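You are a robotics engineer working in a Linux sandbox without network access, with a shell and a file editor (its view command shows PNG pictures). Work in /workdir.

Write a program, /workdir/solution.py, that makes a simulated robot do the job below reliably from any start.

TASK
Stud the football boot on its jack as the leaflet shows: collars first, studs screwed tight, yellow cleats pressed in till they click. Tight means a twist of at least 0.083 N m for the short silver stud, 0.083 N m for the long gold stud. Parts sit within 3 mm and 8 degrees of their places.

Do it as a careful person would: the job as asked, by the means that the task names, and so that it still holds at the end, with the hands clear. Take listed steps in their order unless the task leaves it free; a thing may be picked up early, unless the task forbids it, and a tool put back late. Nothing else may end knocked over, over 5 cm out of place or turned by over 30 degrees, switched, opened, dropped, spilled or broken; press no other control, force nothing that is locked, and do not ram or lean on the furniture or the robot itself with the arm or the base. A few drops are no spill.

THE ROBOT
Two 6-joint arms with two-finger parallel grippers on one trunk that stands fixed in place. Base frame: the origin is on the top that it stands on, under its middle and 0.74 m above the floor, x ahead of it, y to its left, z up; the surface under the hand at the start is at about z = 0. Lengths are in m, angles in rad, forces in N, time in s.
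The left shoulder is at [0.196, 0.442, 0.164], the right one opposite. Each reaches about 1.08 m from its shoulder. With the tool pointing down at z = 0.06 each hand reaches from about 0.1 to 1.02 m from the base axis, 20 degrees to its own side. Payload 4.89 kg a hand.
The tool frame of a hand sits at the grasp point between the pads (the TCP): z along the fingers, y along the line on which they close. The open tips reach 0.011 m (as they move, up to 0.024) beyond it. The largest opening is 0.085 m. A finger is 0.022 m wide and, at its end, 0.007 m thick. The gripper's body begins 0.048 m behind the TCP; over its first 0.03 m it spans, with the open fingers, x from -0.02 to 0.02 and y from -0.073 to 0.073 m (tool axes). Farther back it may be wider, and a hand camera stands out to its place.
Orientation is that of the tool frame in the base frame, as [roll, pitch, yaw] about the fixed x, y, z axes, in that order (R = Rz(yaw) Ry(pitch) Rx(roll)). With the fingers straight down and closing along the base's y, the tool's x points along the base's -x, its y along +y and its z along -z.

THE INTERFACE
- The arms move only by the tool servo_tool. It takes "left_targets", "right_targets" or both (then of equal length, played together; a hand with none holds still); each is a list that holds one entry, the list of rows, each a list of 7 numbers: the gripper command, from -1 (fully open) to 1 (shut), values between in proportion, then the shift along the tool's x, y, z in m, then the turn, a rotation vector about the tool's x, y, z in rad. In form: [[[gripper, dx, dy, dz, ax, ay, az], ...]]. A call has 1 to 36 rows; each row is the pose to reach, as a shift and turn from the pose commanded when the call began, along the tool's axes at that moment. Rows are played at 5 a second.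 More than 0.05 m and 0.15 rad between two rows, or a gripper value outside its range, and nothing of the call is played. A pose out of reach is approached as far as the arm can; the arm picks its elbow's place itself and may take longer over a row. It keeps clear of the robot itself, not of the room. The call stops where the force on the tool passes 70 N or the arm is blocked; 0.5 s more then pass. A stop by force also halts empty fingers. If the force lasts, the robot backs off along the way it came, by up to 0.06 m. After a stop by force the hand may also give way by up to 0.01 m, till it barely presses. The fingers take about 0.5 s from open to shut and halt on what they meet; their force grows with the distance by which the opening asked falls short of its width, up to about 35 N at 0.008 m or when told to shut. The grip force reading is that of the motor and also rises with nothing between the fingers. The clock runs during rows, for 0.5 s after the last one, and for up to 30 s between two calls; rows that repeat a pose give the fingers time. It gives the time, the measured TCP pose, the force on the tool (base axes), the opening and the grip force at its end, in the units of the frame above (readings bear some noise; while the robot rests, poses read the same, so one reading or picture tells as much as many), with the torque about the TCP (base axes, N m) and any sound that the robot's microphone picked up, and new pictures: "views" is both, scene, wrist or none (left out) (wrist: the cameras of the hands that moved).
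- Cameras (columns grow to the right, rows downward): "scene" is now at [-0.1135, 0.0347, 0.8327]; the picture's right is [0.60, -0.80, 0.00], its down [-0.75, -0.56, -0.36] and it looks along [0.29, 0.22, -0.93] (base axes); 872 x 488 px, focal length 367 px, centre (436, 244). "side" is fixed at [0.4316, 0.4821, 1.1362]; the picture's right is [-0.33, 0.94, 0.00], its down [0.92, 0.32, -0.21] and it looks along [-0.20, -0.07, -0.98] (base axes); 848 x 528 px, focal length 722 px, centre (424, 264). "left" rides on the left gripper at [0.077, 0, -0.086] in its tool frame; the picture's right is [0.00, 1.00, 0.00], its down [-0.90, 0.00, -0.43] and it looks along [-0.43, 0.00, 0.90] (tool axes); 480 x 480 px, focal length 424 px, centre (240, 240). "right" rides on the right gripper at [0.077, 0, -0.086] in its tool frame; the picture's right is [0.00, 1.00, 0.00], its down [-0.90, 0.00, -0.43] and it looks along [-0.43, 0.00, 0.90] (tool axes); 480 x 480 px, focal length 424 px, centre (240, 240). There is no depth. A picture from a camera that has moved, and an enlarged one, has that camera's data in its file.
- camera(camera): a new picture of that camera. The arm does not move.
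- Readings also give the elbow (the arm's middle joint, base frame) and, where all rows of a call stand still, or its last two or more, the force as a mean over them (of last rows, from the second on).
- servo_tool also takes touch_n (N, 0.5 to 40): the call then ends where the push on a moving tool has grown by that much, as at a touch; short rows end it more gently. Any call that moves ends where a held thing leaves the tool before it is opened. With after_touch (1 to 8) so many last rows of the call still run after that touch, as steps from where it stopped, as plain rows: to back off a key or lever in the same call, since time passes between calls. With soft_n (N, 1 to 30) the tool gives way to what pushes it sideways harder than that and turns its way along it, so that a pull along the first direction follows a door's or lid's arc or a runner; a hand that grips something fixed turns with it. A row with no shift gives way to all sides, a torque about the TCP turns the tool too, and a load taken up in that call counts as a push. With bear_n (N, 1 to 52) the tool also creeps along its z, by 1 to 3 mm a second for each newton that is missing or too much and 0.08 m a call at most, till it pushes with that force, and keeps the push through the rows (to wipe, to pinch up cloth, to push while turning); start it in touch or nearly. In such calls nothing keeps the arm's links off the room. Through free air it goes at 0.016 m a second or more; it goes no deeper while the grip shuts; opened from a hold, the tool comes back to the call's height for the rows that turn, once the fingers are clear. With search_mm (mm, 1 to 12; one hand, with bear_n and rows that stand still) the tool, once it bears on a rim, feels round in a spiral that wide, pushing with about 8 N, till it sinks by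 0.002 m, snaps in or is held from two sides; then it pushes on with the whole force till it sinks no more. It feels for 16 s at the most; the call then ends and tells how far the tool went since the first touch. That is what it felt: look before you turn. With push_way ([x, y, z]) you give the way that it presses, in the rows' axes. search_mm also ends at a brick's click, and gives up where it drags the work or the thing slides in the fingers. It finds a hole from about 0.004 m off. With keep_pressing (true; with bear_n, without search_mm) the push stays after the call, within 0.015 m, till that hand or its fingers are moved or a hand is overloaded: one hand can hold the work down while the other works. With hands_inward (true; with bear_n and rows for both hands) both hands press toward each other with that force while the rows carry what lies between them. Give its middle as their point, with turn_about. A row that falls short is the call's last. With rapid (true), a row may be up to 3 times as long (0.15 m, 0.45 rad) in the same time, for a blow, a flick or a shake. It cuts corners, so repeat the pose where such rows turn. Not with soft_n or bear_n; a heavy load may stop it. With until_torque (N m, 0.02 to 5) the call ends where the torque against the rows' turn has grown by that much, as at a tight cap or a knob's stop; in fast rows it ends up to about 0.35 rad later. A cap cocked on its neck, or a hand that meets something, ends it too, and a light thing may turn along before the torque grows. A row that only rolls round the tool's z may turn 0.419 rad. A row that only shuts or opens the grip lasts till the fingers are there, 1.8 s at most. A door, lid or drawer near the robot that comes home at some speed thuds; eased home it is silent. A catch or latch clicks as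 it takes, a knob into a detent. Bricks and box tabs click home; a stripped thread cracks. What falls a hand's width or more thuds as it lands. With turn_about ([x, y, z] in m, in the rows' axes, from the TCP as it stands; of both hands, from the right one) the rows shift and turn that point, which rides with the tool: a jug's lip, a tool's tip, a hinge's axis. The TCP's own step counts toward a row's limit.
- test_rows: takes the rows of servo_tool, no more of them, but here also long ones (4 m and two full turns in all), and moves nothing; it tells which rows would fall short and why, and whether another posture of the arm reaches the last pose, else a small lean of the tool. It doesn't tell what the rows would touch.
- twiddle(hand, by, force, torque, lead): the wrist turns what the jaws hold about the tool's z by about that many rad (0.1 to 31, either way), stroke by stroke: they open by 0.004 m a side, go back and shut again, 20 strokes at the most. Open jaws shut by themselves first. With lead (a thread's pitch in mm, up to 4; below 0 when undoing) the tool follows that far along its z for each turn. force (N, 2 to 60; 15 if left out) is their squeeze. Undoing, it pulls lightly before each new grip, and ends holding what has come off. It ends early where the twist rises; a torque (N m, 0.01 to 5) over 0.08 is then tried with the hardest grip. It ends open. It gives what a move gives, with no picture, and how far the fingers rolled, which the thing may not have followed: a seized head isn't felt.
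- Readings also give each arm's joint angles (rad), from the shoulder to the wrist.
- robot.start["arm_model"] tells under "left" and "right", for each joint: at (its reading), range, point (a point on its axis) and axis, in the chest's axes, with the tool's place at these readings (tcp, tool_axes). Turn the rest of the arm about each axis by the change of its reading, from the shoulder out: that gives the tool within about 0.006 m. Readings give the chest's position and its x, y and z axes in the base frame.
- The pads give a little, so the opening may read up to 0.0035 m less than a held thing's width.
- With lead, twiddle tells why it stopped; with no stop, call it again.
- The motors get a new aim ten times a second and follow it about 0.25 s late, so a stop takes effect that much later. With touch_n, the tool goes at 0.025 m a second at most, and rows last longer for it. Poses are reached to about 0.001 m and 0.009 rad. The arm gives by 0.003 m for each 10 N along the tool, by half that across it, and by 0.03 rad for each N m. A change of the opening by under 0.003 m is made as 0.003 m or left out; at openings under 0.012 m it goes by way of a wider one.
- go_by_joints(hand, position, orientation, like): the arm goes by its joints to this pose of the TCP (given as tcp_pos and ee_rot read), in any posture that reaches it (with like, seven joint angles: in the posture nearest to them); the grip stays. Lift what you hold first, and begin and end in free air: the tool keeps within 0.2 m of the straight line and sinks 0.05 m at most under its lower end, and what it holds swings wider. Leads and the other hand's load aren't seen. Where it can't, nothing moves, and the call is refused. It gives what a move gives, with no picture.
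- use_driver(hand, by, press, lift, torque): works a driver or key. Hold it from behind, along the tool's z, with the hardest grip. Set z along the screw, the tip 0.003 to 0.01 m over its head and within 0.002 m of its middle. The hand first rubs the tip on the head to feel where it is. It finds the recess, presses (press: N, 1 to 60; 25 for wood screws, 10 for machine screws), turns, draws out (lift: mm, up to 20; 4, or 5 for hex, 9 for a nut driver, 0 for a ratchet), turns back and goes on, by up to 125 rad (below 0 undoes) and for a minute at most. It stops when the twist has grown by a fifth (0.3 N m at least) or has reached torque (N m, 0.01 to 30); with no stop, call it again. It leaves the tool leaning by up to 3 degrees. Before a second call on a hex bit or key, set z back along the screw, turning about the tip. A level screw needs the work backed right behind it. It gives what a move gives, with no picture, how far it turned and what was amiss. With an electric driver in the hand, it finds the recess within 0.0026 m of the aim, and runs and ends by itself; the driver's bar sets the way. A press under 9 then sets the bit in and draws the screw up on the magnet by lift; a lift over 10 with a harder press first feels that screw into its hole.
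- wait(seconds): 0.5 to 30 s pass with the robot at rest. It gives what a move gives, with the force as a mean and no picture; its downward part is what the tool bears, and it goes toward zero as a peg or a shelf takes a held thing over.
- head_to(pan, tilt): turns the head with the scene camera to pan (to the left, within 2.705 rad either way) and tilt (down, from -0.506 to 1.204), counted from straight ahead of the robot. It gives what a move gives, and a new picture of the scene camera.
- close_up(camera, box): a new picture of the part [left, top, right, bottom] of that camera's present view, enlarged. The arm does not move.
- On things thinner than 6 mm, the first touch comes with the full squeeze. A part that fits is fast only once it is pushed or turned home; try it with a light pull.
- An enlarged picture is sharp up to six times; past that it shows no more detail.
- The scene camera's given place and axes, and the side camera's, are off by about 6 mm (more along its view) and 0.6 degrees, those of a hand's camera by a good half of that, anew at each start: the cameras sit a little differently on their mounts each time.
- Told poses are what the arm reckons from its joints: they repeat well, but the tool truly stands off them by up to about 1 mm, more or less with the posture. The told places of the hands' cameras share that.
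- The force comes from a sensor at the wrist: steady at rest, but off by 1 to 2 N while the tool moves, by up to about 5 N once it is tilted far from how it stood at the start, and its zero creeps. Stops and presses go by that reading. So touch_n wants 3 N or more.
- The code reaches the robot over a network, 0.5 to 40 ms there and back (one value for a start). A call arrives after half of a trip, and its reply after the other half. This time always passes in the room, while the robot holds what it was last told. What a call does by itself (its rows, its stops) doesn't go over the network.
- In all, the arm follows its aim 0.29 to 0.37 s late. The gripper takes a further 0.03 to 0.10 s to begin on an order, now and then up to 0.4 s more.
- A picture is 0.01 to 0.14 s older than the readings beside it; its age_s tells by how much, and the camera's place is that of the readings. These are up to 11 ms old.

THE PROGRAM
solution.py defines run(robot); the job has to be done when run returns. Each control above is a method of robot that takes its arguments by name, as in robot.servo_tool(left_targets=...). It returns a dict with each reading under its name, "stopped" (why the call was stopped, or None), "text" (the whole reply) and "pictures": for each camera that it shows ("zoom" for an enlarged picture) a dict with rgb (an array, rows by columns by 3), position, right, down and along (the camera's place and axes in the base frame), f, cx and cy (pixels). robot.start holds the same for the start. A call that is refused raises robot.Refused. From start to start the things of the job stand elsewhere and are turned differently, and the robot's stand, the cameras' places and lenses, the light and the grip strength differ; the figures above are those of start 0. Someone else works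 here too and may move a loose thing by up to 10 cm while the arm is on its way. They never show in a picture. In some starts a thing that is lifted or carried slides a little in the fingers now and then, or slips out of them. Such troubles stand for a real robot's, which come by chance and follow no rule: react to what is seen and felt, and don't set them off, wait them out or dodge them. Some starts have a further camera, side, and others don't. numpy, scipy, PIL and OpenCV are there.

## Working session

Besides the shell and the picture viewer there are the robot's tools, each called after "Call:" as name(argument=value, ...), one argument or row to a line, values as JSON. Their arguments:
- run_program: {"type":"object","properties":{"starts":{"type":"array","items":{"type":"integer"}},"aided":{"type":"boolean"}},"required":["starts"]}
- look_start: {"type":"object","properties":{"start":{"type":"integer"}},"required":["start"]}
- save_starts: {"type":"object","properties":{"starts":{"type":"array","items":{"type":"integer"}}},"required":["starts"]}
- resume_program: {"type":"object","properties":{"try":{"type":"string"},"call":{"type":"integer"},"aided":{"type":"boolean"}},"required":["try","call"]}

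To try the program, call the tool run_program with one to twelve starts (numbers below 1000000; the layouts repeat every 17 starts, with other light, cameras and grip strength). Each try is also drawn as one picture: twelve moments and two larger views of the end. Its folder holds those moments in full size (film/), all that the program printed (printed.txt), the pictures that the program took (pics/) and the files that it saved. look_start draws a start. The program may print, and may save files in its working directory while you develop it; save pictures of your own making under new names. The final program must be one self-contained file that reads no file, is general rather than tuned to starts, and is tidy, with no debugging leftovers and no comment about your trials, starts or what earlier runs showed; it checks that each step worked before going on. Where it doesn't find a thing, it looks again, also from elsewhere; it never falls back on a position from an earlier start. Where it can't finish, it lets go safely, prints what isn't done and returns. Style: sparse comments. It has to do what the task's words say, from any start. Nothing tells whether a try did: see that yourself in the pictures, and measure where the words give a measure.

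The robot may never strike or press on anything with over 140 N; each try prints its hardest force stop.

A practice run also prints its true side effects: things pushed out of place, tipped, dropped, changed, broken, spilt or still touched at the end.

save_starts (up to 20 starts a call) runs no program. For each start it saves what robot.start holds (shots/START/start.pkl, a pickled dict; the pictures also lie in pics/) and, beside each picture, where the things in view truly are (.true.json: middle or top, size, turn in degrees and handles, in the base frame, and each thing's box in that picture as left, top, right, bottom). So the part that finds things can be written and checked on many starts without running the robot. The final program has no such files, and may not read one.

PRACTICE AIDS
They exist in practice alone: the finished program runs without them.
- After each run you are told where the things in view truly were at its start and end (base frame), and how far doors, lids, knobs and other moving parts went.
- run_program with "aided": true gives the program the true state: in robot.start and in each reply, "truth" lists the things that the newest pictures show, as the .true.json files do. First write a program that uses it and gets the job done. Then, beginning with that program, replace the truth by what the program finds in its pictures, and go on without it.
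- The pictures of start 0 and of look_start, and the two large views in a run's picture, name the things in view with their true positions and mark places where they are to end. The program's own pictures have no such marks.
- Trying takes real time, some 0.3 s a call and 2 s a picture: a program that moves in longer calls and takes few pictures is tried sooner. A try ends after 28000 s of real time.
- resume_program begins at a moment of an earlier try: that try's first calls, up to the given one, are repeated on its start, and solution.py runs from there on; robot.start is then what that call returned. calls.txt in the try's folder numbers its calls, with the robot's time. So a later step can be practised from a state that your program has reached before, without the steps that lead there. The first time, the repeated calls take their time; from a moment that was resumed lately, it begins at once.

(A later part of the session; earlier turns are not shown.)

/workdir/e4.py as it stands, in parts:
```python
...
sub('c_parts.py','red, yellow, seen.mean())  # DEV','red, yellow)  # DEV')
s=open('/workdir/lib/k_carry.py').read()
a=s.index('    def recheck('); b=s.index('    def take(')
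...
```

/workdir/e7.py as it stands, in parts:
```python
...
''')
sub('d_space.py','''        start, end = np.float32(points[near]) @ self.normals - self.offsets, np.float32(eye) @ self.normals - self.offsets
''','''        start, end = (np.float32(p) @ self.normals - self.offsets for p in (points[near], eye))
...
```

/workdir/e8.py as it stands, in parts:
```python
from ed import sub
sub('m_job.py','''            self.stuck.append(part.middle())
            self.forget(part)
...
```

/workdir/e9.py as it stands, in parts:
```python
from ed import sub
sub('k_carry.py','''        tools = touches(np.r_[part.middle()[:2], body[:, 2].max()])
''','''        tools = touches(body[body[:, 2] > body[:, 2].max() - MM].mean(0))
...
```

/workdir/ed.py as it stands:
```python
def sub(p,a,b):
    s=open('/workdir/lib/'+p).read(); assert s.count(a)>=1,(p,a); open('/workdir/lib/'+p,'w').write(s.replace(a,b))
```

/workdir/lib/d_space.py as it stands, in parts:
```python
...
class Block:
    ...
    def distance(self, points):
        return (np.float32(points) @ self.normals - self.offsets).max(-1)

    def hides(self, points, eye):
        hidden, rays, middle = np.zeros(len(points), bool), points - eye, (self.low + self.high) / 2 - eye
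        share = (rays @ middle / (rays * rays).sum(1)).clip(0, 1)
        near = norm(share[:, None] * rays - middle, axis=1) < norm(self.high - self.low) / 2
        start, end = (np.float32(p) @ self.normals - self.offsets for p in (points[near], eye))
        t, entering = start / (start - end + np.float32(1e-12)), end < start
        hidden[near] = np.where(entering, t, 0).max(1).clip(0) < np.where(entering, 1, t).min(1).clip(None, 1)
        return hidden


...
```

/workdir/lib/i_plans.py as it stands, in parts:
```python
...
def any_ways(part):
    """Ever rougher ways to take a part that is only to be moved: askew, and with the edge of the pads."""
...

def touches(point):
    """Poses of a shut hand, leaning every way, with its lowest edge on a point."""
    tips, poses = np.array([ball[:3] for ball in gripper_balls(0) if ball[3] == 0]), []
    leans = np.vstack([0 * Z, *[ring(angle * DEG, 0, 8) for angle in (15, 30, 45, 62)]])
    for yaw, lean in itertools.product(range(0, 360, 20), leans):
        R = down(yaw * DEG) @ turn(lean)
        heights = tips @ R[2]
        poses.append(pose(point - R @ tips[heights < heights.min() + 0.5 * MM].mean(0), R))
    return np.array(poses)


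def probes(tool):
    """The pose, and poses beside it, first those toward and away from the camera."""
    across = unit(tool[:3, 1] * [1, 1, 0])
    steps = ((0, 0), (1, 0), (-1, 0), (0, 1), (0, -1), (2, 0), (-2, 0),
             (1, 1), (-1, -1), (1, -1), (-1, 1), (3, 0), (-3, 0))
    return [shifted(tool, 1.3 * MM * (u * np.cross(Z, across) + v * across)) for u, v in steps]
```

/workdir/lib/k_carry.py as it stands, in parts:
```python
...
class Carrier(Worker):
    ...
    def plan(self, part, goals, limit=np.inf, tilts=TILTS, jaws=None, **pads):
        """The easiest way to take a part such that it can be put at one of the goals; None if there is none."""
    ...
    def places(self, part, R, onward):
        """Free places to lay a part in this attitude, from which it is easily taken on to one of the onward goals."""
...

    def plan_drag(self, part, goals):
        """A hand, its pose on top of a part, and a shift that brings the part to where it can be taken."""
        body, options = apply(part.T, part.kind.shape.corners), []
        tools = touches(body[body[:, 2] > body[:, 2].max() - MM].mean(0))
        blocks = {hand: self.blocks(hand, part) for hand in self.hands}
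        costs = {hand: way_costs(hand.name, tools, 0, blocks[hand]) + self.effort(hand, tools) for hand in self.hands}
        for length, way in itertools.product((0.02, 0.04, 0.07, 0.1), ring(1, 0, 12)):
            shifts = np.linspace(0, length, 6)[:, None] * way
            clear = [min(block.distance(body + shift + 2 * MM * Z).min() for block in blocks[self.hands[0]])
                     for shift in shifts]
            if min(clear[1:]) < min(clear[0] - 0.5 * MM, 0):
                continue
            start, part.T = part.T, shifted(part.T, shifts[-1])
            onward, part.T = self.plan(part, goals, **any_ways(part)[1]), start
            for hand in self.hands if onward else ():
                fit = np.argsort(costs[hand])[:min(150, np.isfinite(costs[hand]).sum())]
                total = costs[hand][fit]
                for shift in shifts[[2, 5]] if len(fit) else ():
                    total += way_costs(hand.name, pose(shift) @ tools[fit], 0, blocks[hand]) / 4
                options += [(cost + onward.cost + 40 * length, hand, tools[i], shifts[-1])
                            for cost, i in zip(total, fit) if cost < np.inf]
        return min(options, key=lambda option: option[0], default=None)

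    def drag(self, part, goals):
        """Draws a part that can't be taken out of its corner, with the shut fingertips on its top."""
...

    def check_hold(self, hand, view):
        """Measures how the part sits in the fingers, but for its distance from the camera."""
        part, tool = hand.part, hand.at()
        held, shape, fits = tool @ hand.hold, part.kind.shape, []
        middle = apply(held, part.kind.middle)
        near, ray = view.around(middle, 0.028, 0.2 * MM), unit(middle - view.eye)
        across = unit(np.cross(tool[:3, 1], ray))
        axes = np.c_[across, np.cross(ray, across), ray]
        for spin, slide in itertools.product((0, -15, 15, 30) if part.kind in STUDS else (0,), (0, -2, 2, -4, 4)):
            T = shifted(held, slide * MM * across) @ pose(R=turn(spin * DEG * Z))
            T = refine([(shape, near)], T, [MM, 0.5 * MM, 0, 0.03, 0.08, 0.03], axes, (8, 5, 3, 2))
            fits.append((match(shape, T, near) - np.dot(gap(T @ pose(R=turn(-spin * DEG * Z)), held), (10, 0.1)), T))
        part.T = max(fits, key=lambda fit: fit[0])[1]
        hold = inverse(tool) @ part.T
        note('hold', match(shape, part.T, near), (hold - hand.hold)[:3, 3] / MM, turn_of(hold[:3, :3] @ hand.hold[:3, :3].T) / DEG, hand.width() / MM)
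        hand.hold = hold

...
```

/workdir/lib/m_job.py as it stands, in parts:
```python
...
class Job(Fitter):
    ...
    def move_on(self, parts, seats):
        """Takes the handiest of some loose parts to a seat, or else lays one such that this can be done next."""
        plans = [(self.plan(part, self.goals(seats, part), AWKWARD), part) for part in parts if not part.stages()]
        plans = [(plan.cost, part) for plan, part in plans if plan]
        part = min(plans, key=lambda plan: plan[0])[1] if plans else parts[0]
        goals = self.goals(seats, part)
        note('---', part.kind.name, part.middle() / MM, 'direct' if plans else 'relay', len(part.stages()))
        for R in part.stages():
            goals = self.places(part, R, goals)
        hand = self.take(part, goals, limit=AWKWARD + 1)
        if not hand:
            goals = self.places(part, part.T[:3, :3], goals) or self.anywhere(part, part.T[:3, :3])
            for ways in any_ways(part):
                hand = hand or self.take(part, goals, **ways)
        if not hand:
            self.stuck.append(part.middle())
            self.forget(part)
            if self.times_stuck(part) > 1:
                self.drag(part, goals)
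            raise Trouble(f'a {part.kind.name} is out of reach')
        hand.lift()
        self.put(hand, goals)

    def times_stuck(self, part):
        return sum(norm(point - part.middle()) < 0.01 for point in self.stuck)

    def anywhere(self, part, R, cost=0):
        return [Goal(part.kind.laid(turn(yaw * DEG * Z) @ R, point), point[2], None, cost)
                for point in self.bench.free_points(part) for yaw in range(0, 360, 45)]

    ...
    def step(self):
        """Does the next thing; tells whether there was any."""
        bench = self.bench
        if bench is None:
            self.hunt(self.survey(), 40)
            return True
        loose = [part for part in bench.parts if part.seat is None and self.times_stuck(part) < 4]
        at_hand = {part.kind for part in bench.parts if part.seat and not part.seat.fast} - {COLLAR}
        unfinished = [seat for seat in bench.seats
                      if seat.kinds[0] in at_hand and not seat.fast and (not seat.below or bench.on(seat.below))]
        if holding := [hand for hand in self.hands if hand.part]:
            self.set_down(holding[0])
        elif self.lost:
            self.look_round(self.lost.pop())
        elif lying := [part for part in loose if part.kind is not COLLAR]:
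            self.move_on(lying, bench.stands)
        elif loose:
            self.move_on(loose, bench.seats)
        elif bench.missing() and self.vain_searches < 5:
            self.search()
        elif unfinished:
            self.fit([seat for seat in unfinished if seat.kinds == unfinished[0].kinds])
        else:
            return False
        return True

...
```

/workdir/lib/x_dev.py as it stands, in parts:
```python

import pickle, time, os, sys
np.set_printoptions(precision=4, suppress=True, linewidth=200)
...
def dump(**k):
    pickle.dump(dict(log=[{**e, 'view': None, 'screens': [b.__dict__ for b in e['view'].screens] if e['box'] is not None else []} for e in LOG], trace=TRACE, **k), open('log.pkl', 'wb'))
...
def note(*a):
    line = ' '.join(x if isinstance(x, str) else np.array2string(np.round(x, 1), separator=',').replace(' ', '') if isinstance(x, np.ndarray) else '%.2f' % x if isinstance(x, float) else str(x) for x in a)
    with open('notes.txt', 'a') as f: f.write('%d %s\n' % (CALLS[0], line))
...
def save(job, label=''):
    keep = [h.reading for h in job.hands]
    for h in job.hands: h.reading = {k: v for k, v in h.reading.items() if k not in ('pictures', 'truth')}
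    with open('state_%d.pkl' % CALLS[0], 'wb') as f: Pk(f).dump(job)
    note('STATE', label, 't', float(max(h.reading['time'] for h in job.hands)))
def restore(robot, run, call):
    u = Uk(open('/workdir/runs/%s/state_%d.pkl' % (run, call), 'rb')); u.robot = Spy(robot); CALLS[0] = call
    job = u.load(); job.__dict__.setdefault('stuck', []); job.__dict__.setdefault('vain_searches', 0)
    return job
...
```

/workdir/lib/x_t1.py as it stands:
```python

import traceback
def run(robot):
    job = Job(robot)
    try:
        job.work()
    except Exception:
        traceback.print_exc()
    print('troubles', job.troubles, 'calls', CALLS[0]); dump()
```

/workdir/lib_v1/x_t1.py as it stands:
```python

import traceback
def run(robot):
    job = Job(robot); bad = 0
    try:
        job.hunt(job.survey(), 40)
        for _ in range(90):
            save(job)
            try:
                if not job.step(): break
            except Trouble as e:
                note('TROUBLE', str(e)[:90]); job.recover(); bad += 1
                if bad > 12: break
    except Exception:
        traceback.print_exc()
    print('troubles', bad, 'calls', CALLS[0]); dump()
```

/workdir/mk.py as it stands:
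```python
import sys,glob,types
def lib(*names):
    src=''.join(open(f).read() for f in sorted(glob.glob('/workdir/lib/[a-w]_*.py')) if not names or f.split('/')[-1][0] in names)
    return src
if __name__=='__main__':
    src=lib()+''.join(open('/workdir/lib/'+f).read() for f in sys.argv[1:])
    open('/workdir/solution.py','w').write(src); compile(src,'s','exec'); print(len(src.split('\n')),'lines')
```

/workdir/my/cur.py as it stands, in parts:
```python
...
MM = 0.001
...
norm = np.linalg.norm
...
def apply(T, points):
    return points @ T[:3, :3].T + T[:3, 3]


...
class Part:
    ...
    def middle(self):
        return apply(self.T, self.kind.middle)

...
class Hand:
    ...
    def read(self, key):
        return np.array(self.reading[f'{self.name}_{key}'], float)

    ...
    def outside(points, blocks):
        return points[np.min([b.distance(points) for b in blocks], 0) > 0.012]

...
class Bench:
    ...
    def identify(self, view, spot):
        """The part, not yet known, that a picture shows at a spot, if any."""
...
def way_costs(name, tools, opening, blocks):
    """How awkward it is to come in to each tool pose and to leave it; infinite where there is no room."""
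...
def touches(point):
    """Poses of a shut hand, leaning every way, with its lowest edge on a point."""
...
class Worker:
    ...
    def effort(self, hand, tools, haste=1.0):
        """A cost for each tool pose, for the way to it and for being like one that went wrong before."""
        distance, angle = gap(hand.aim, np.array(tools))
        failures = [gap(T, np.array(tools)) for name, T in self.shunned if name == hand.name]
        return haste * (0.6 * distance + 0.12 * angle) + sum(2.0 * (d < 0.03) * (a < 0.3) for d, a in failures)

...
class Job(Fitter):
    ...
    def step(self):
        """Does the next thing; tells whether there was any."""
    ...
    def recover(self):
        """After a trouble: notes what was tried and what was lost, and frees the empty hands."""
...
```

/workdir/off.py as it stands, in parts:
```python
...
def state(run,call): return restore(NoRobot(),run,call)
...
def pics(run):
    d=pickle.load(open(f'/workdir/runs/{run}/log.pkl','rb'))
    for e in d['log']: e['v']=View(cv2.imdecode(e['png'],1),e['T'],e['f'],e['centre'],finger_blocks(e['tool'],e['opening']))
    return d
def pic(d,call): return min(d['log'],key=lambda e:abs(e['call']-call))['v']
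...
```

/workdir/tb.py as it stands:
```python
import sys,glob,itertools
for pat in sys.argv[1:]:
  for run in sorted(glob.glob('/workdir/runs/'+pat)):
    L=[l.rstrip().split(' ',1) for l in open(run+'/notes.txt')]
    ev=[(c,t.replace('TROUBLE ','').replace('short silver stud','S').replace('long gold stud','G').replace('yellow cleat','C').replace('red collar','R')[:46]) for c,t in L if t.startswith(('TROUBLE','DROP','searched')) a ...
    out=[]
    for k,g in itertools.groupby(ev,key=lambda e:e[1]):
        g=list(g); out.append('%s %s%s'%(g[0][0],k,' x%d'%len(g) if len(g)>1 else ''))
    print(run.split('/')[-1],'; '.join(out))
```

```bash
cd /workdir && python3 tb.py '02[0-4]*' | cut -c1-600
```

```text
020_start0 150 the fingers shut on nothing; 182 a G is not where it should be; 203 a C is not where it should be; 346 the fingers shut on nothing; 350 a C is not where it should be; 352 no free way x5
020_start14 118 the fingers shut on nothing; 136 a S is not where it should be; 222 the fingers shut on nothing; 224 a G is not where it should be; 306 the fingers shut on nothing; 306 a C is out of reach x5
020_start4 170 a S is not where it should be; 337 a G is not where it should be; 372 a S is not where it should be x2; 466 the fingers met something; 466 a S is out of reach x5
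021_start0 195 a C is not where it should be; 334 stopped in row 2 (right hand): the arm was blo; 524 the arm fell short x5; 1125 a stud does not take; 1190 the arm fell short x2
021_start10 172 a C is out of reach x13
021_start4 107 stopped in row 12 (right hand): the held thing; 211 the arm fell short x3; 500 the fingers shut on nothing; 502 a R is not where it should be; 540 the arm fell short x2
021_start7 192 stopped in row 4 (right hand): the held thing ; 582 the arm fell short x12
022_start4 
023_start17 601 the arm was held up x2
023_start18 406 the fingers shut on nothing x6; 453 a R is not where it should be; 463 the fingers shut on nothing x6; 512 a R is not where it should be
023_start19 776 the arm was held up
023_start20 304 stopped in row 20 (right hand): the held thing; 633 a S was not found x5
023_start21 137 the fingers shut on nothing; 142 a S is not where it should be; 204 stopped in row 4 (left hand): the held thing l; 268 stopped in row 4 (right hand): the held thing ; 1157 the arm was held up
023_start22 260 a S is not where it should be; 1030 the arm was held up
024_start23 136 a C is not where it should be
024_start24 1131 no room to turn a stud; 1135 a G is not where it should be; 1234 a G was not found x5
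024_start25 317 a S is not where it should be; 413 stopped in row 4 (left hand): the force on the; 547 a part does not go into its seat; 986 a stud does not take the thread x2; 1221 a S is not where it should be; 1285 a part does not go into its seat; 1295 a S is not where it should be; 1358 a part does not go into its seat; 1368 a S is not where it should be; 1432 a part does not go into its seat; 1448 stopped in row 6 (right hand): the held thing 
024_start26 
024_start27 103 a G is not where it should be; 211 stopped in row 10 (right hand): the held thing; 402 stopped in row 5 (left hand): the held thing l
024_start28 131 no free way x2
024_start29 156 a C is not where it should be; 262 stopped in row 11 (right hand): the held thing; 388 stopped in row 8 (left hand): the held thing l; 402 stopped in row 10 (left hand): the held thing ; 606 a S was not found x2; 752 a S is out of reach x14
024_start30 251 a S is not where it should be
024_start31 200 a C is out of reach x30
024_start32 
024_start33 239 a S is not where it should be
024_start37 246 the fingers shut on nothing
```

```bash
cd /workdir && cat > e10.py <<'EOF'
from ed import sub
sub('k_carry.py','''        tools = touches(body[body[:, 2] > body[:, 2].max() - MM].mean(0))
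        blocks = {hand: self.blocks(hand, part) for hand in self.hands}
        costs = {hand: way_costs(hand.name, tools, 0, blocks[hand]) + self.effort(hand, tools) for hand in self.hands}
''','''        top = body[body[:, 2] > body[:, 2].max() - 0.3 * MM]
        tools = np.vstack([touches(0.4 * top.mean(0) + 0.6 * corner) for corner in top[::1 + len(top) // 5]])
        blocks = {hand: self.blocks(hand, part) for hand in self.hands}
        costs = {hand: way_costs(hand.name, tools, 0, blocks[hand]) + self.effort(hand, tools) for hand in self.hands}
''')
EOF
python3 e10.py; cat > lib/x_t2.py <<'EOF'

import traceback
def run(robot):
    job = restore(robot, RUN, CALL); job.stuck = []; job.troubles = 0
    for h in job.hands: h.reading = robot.start
    try:
        for _ in range(STEPS):
            save(job)
            try:
                if not job.step(): break
            except Trouble as t:
                note('TROUBLE', str(t)[:90]); job.recover()
    except Exception:
        traceback.print_exc()
    dump()
RUN, CALL, STEPS = '026_start36', 1475, 8
EOF
python3 mk.py x_dev.py x_t2.py
```

```text
2055 lines
```

Call:
resume_program(
  try="026_start36",
  call=1475,
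  aided=true,
)

```text
start 36: the program ran to its end; ended at 2793 s after 41 calls; force stops 0; side effects: none; picture: runs/029_start36/film.png
truly, at the start (base frame, m): red stud collar middle [0.285, 0.44, 0.02], turned -90.0 degrees; red stud collar middle [0.298, 0.496, 0.016], turned -93.0 degrees; red stud collar middle [0.304, 0.542, 0.012], turned -92.0 degrees; red stud collar middle [0.345, 0.44, 0.02], turned -90.0 degrees; red stud collar middle [0.346, 0.489, 0.02], turned -83.0 degrees; red stud collar middle [0.342, 0.525, 0.016], turned -95.0 degrees; short silver stud middle [0.2, 0.079, 0.006], turned 95.0 degrees; short silver stud middle [0.206, 0.228, 0.006], turned -37.0 degrees; short silver stud middle [0.088, 0.008, 0.006], turned 117.0 degrees; short silver stud middle [0.22, 0.015, 0.006], turned 134.0 degrees; long gold stud middle [0.326, 0.132, 0.006], turned 68.0 degrees; long gold stud middle [0.399, -0.113, 0.006], turned -61.0 degrees; yellow cleat middle [0.464, -0.086, 0.004], turned -174.0 degrees; yellow cleat middle [0.415, 0.178, 0.004], turned 32.0 degrees; leaflet middle [0.591, 0.242, 0.133], turned -89.0 degrees
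truly, at the end (base frame, m): red stud collar middle [0.329, 0.224, 0.122], turned -26.0 degrees; red stud collar middle [0.372, 0.335, 0.122], turned -127.0 degrees; red stud collar middle [0.381, 0.224, 0.122], turned -13.0 degrees; red stud collar middle [0.379, 0.174, 0.122], turned 149.0 degrees; red stud collar middle [0.338, 0.334, 0.122], turned -51.0 degrees; red stud collar middle [0.336, 0.174, 0.122], turned -99.0 degrees; short silver stud middle [0.381, 0.224, 0.125], turned -91.0 degrees; short silver stud middle [0.329, 0.224, 0.125], turned 60.0 degrees; short silver stud middle [0.48, 0.154, 0.006], turned -161.0 degrees; short silver stud middle [0.336, 0.174, 0.125], turned 20.0 degrees; long gold stud middle [0.345, 0.01, 0.019], turned 105.0 degrees; long gold stud middle [0.344, -0.04, 0.019], turned 60.0 degrees; yellow cleat middle [0.405, 0.035, 0.019], turned -90.0 degrees; yellow cleat middle [0.405, -0.015, 0.019], turned -91.0 degrees; small brush wheel middle [0.345, -0.205, 0.017], turned -90.0 degrees; leaflet middle [0.591, 0.242, 0.133], turned -89.0 degrees
```

```bash
cd /workdir && cat runs/029_start36/notes.txt | cut -c1-200; cat runs/029_start36/printed.txt | head -30
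```

```text
1475 STATE  t 2679.70
1476 found short s [481.4,155.4,6.5] lean 90.00 False
1476 STATE  t 2679.70
1476 --- short silver stud [481.4,155.4,6.5] relay 0
1476 TROUBLE a short silver stud is out of reach
1476 STATE  t 2679.70
1477 found short s [481.5,155.5,6.5] lean 90.00 False
1477 STATE  t 2679.70
1477 --- short silver stud [481.5,155.5,6.5] relay 0
1486 drag right [0.2,0.7,-0.7] [-34.6,-20.,0.] [0.6,-0.8,-2.2] [-2.5,-0.1,5.4]
1487   dragged [-1.5,-0.1,-1.6]
1488 TROUBLE a short silver stud is out of reach
1488 STATE  t 2732.60
1492 found short s [480.6,154.1,6.5] lean 90.00 False
1492 STATE  t 2735.20
1494 STATE  t 2735.20
1494 --- short silver stud [480.6,154.1,6.5] relay 0
1501 drag right [-0.,0.5,-0.9] [-34.6,-20.,0.] [0.5,-0.5,-2.1] [-2.3,-0.9,3.3]
1502   dragged [-0.5,0.1,-1.6]
1503 TROUBLE a short silver stud is out of reach
1503 STATE  t 2769.80
```

```bash
cd /workdir && cat > e11.py <<'EOF'
from ed import sub
import re
s=open('lib/k_carry.py').read()
a=s.index('    def plan_drag'); b=s.index('    def check_hold')
open('my/drag_old.txt','w').write(s[a:b])
open('lib/k_carry.py','w').write(s[:a]+s[b:])
s=open('lib/i_plans.py').read()
a=s.index('def touches'); b=s.index('def probes')
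open('my/drag_old.txt','a').write(s[a:b])
open('lib/i_plans.py','w').write(s[:a]+s[b:])
sub('m_job.py','''            if self.times_stuck(part) > 1:
                self.drag(part, goals)
''','')
sub('m_job.py','''    def times_stuck(self, part):
        return sum(norm(point - part.middle()) < 0.01 for point in self.stuck)

''','')
sub('m_job.py','''        loose = [part for part in bench.parts if part.seat is None and self.times_stuck(part) < 4]
''','''        loose = [part for part in bench.parts
                 if part.seat is None and sum(norm(point - part.middle()) < 0.01 for point in self.stuck) < 3]
''')
sub('d_space.py','''    def hides(self, points, eye):
        hidden, rays''','''    def trim(self, points):
        """Pulls in the face just behind which these points lie, as they are known to be outside."""
        heights = (points @ self.normals - self.offsets).min(0)
        if -7 * MM < heights.max() < 0:
            self.offsets[heights.argmax()] += heights.max()

    def hides(self, points, eye):
        hidden, rays''')
sub('m_job.py','''            self.stuck.append(part.middle())
''','''            self.stuck.append(part.middle())
            for block in self.bench.others:
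                block.trim(apply(part.T, part.kind.shape.corners))
''')
EOF
python3 e11.py; cat > dg.py <<'EOF'
from off import *
job=state('028_start36',1477); b=job.bench
job.lost=[]
d=pics('028_start36')
v=pic(d,1477); part=b.identify(v,np.array([.4815,.1555,.006]))
body=apply(part.T,part.kind.shape.corners)
for o in b.others: o.trim(body)
for o in b.others[:3]: print(o.low,o.high,o.distance(body).min()/MM)
goals=job.goals(b.stands,part)
goals = job.places(part, part.T[:3, :3], goals) or job.anywhere(part, part.T[:3, :3])
for w in any_ways(part):
    p=job.plan(part,goals,**w); print(p and (p.cost,p.hand.name,(part.T@p.grasp)[:3,:4].round(3)))
EOF
python3 dg.py; cat mc.py
```

```text
[ 0.4828  0.0244 -0.003 ] [0.6853 0.4602 0.2715] 2.980232e-05
[ 0.4844 -0.6027 -0.003 ] [ 0.6846 -0.2626  0.268 ] 411.6133
[ 0.6853 -1.5     0.    ] [0.9853 1.5    1.5   ] 192.67007
None
None
None
(np.float64(4.370567302030763), 'right', array([[-0.942, -0.326, -0.082,  0.477],
       [-0.325,  0.945, -0.028,  0.154],
       [ 0.087, -0.   , -0.996,  0.029]]))
None
(np.float64(6.177489137802262), 'right', array([[ 0.982,  0.07 ,  0.173,  0.475],
       [ 0.069, -0.998,  0.012,  0.156],
       [ 0.174, -0.   , -0.985,  0.027]]))
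(np.float64(4.370567302030763), 'right', array([[-0.942, -0.326, -0.082,  0.477],
       [-0.325,  0.945, -0.028,  0.154],
       [ 0.087, -0.   , -0.996,  0.029]]))
from off import *
import time
seed=int(sys.argv[1]); rng=np.random.default_rng(seed)
run,call=[('024_start31',323),('024_start37',559),('024_start25',313),('024_start29',753)][seed%4]
job=state(run,call); b=job.bench; b.parts=[p for p in b.parts if p.seat or p.kind is COLLAR]; job.shunned=[]
if len(sys.argv)>2:
    for r,k in (('024_start31',CLEAT),('024_start29',SILVER)):
        j=state(r,323 if k is CLEAT else 753); part=Part(k,pickle.load(open(f'my/T_{r}.pkl','rb'))); j.bench.add(part); g=j.anywhere(part,part.T[:3,:3])
        for i,w in enumerate(any_ways(part)):
            t=time.time(); p=j.plan(part,g,**w); print(r,i,p and round(p.cost,1),'%.1fs'%(time.time()-t))
    sys.exit()
res=[]
while len(res)<60:
    kind=KINDS[rng.integers(4)]; p=np.r_[b.boot[0,3]+rng.uniform(-.14,.14),b.boot[1,3]+rng.uniform(-.36,.33),.02]
    R=turn(rng.uniform(0,7)*Z)@(turn(90*DEG*X) if kind is not COLLAR else turn(rng.choice([0,180,103])*DEG*X))
    part=Part(kind,kind.laid(R,b.below(p))); pts=apply(part.T,kind.shape.corners)+.3*MM*Z
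    if min(k.distance(pts).min() for k in b.blocks())<0: continue
    b.parts.append(part); g=job.anywhere(part,part.T[:3,:3]); lvl=-1
    for i,w in enumerate(any_ways(part)):
        if job.plan(part,g,**w): lvl=i; break
    b.parts.pop(); res.append(lvl)
    if lvl<0: print(run,kind.name[:8],'lean',round(np.arccos(R[2,2])/DEG),(part.middle()-b.boot[:3,3]).round(3),flush=True)
print(run,np.bincount(np.array(res)+1),'(none, level 0..4)')
```

```bash
cd /workdir && sed -i "s/^RUN, CALL, STEPS.*/RUN, CALL, STEPS = '026_start36', 1475, 8/" lib/x_t2.py; python3 mk.py x_dev.py x_t2.py
```

```text
2010 lines
```

Call:
resume_program(
  try="026_start36",
  call=1475,
  aided=true,
)

```text
start 36: the program ran to its end; ended at 3150 s after 293 calls; force stops 0; side effects: none; picture: runs/030_start36/film.png
truly, at the start (base frame, m): red stud collar middle [0.285, 0.44, 0.02], turned -90.0 degrees; red stud collar middle [0.298, 0.496, 0.016], turned -93.0 degrees; red stud collar middle [0.304, 0.542, 0.012], turned -92.0 degrees; red stud collar middle [0.345, 0.44, 0.02], turned -90.0 degrees; red stud collar middle [0.346, 0.489, 0.02], turned -83.0 degrees; red stud collar middle [0.342, 0.525, 0.016], turned -95.0 degrees; short silver stud middle [0.2, 0.079, 0.006], turned 95.0 degrees; short silver stud middle [0.206, 0.228, 0.006], turned -37.0 degrees; short silver stud middle [0.088, 0.008, 0.006], turned 117.0 degrees; short silver stud middle [0.22, 0.015, 0.006], turned 134.0 degrees; long gold stud middle [0.326, 0.132, 0.006], turned 68.0 degrees; long gold stud middle [0.399, -0.113, 0.006], turned -61.0 degrees; yellow cleat middle [0.464, -0.086, 0.004], turned -174.0 degrees; yellow cleat middle [0.415, 0.178, 0.004], turned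 32.0 degrees; leaflet middle [0.591, 0.242, 0.133], turned -89.0 degrees
truly, at the end (base frame, m): red stud collar middle [0.329, 0.224, 0.122], turned -26.0 degrees; red stud collar middle [0.372, 0.335, 0.122], turned -127.0 degrees; red stud collar middle [0.381, 0.224, 0.122], turned -13.0 degrees; red stud collar middle [0.378, 0.174, 0.122], turned 139.0 degrees; red stud collar middle [0.338, 0.334, 0.121], turned -52.0 degrees; red stud collar middle [0.336, 0.174, 0.122], turned -99.0 degrees; short silver stud middle [0.381, 0.224, 0.125], turned -91.0 degrees; short silver stud middle [0.329, 0.224, 0.125], turned 60.0 degrees; short silver stud middle [0.336, 0.174, 0.125], turned 20.0 degrees; long gold stud middle [0.345, 0.01, 0.019], turned 105.0 degrees; long gold stud middle [0.338, 0.334, 0.128], turned -49.0 degrees; yellow cleat middle [0.405, 0.035, 0.019], turned -90.0 degrees; leaflet middle [0.591, 0.242, 0.133], turned -89.0 degrees
```

```bash
cd /workdir && cat runs/030_start36/notes.txt | cut -c1-200 | head -50; cat runs/030_start36/printed.txt | head -30
```

```text
1475 STATE  t 2679.70
1476 found short s [481.4,155.4,6.5] lean 90.00 False
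1476 STATE  t 2679.70
1476 --- short silver stud [481.4,155.4,6.5] relay 0
1476 TROUBLE a short silver stud is out of reach
1476 STATE  t 2679.70
1477 found short s [481.5,155.5,6.5] lean 90.00 False
1477 STATE  t 2679.70
1477 --- short silver stud [481.5,155.5,6.5] relay 0
1480 recheck short s [65.,25.,-2.,5.] [-0.5,-0.4,0.] 0.46
1484 pick right cost 4.20 tilt 5.00 w 15.00 14.90 [0.,-0.2,0.3]
1488 put lift 0.00 [0.8,-0.8,-0.6] [0.,0.,0.1] tilt 4.87 [279.2,-55.,22.5]
1490 STATE  t 2718.70
1492 found short s [278.5,-58.6,22.5] lean 90.00 False
1492 STATE  t 2720.70
1492 --- short silver stud [278.5,-58.6,22.5] direct 0
1496 recheck short s [70.,27.,-3.,0.] [-0.3,0.2,0.] 0.37
1500 pick left cost 4.18 tilt 65.00 w 15.00 14.90 [0.7,2.2,-1.6]
1503 hold 0.83 [-0.1,-0.1,-0.1] [0.9,-0.7,0.6] 14.90
1503 seat 0.95 [0.6,0.2,0.1]
1506 probe [0.,0.,0.] 0.30 [0.5,0.2,0.3]
1507 put lift 6.25 [0.3,-0.1,-0.1] [0.1,-1.1,1.3] tilt -24.27 [285.1,-40.,16.1]
1510 recheck short s [69.,23.,-4.,-1.] [0.4,0.,-0.] 1.33
1510 STATE  t 2757.50
1510 === fit short silver stud False
1513 recheck short s [71.,23.,-5.,-0.] [-0.1,0.,0.] 0.40
1517 pick left cost 3.17 tilt 0.00 w 12.99 12.70 [0.2,-0.4,0.7]
1520 hold 0.75 [0.2,0.,0.2] [-0.1,1.1,0.4] 12.70
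1520 seat 0.96 [0.7,-0.,0.3]
1520 recheck red col [91.,26.,68.,47.] [0.2,0.1,0.] 2.43
1528   set [-0.3,0.,4.7] 8.25
1530   set [-0.2,0.,4.4] 8.21
1597   tight 26 12.70 37.32
1601   tight 50 12.70 37.42
1605   tight 56 12.70 37.52
1609   tight 56 12.70 37.62
1613   tight 69 13.20 37.65
1617   tight 106 13.20 37.75
1621   tight 113 13.20 37.84
1625   tight 113 13.50 37.90
1636   tight 106 13.50 37.87
1647   tight 130 13.20 37.90
1651   tight 130 13.50 37.94
1651 screwed [113.3,106.7,130.] 37.94 -245.00 85.00
1653 STATE  t 2970.70
1653 === fit long gold stud False
1656 recheck long go [86.,26.,11.,57.] [0.3,0.4,0.] 59.93
1660 pick left cost 2.48 tilt 0.00 w 12.99 12.70 [2.5,-0.4,1.1]
1663 hold 0.75 [-0.,-0.1,-0.] [0.8,1.,10.3] 12.70
1663 seat 0.96 [0.3,-0.3,0.1]
```

```bash
cd /workdir && sed -i 's/^import pickle, time, os, sys/import pickle, time, os, sys, traceback/' lib/x_dev.py && python3 fin.py && python3 mk.py x_dev.py x_t1.py && rm -rf lib_bak_030 && cp -r lib lib_bak_030; df -h /workdir | tail -1; du -sh runs
```

```text
1920 lines
unused local edges eye
unused global _
unused global _
unused global _
unused global _
undefined set()
2003 lines
/dev/vda        252G  7.2G   74G   9% /
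5.4G	runs
```

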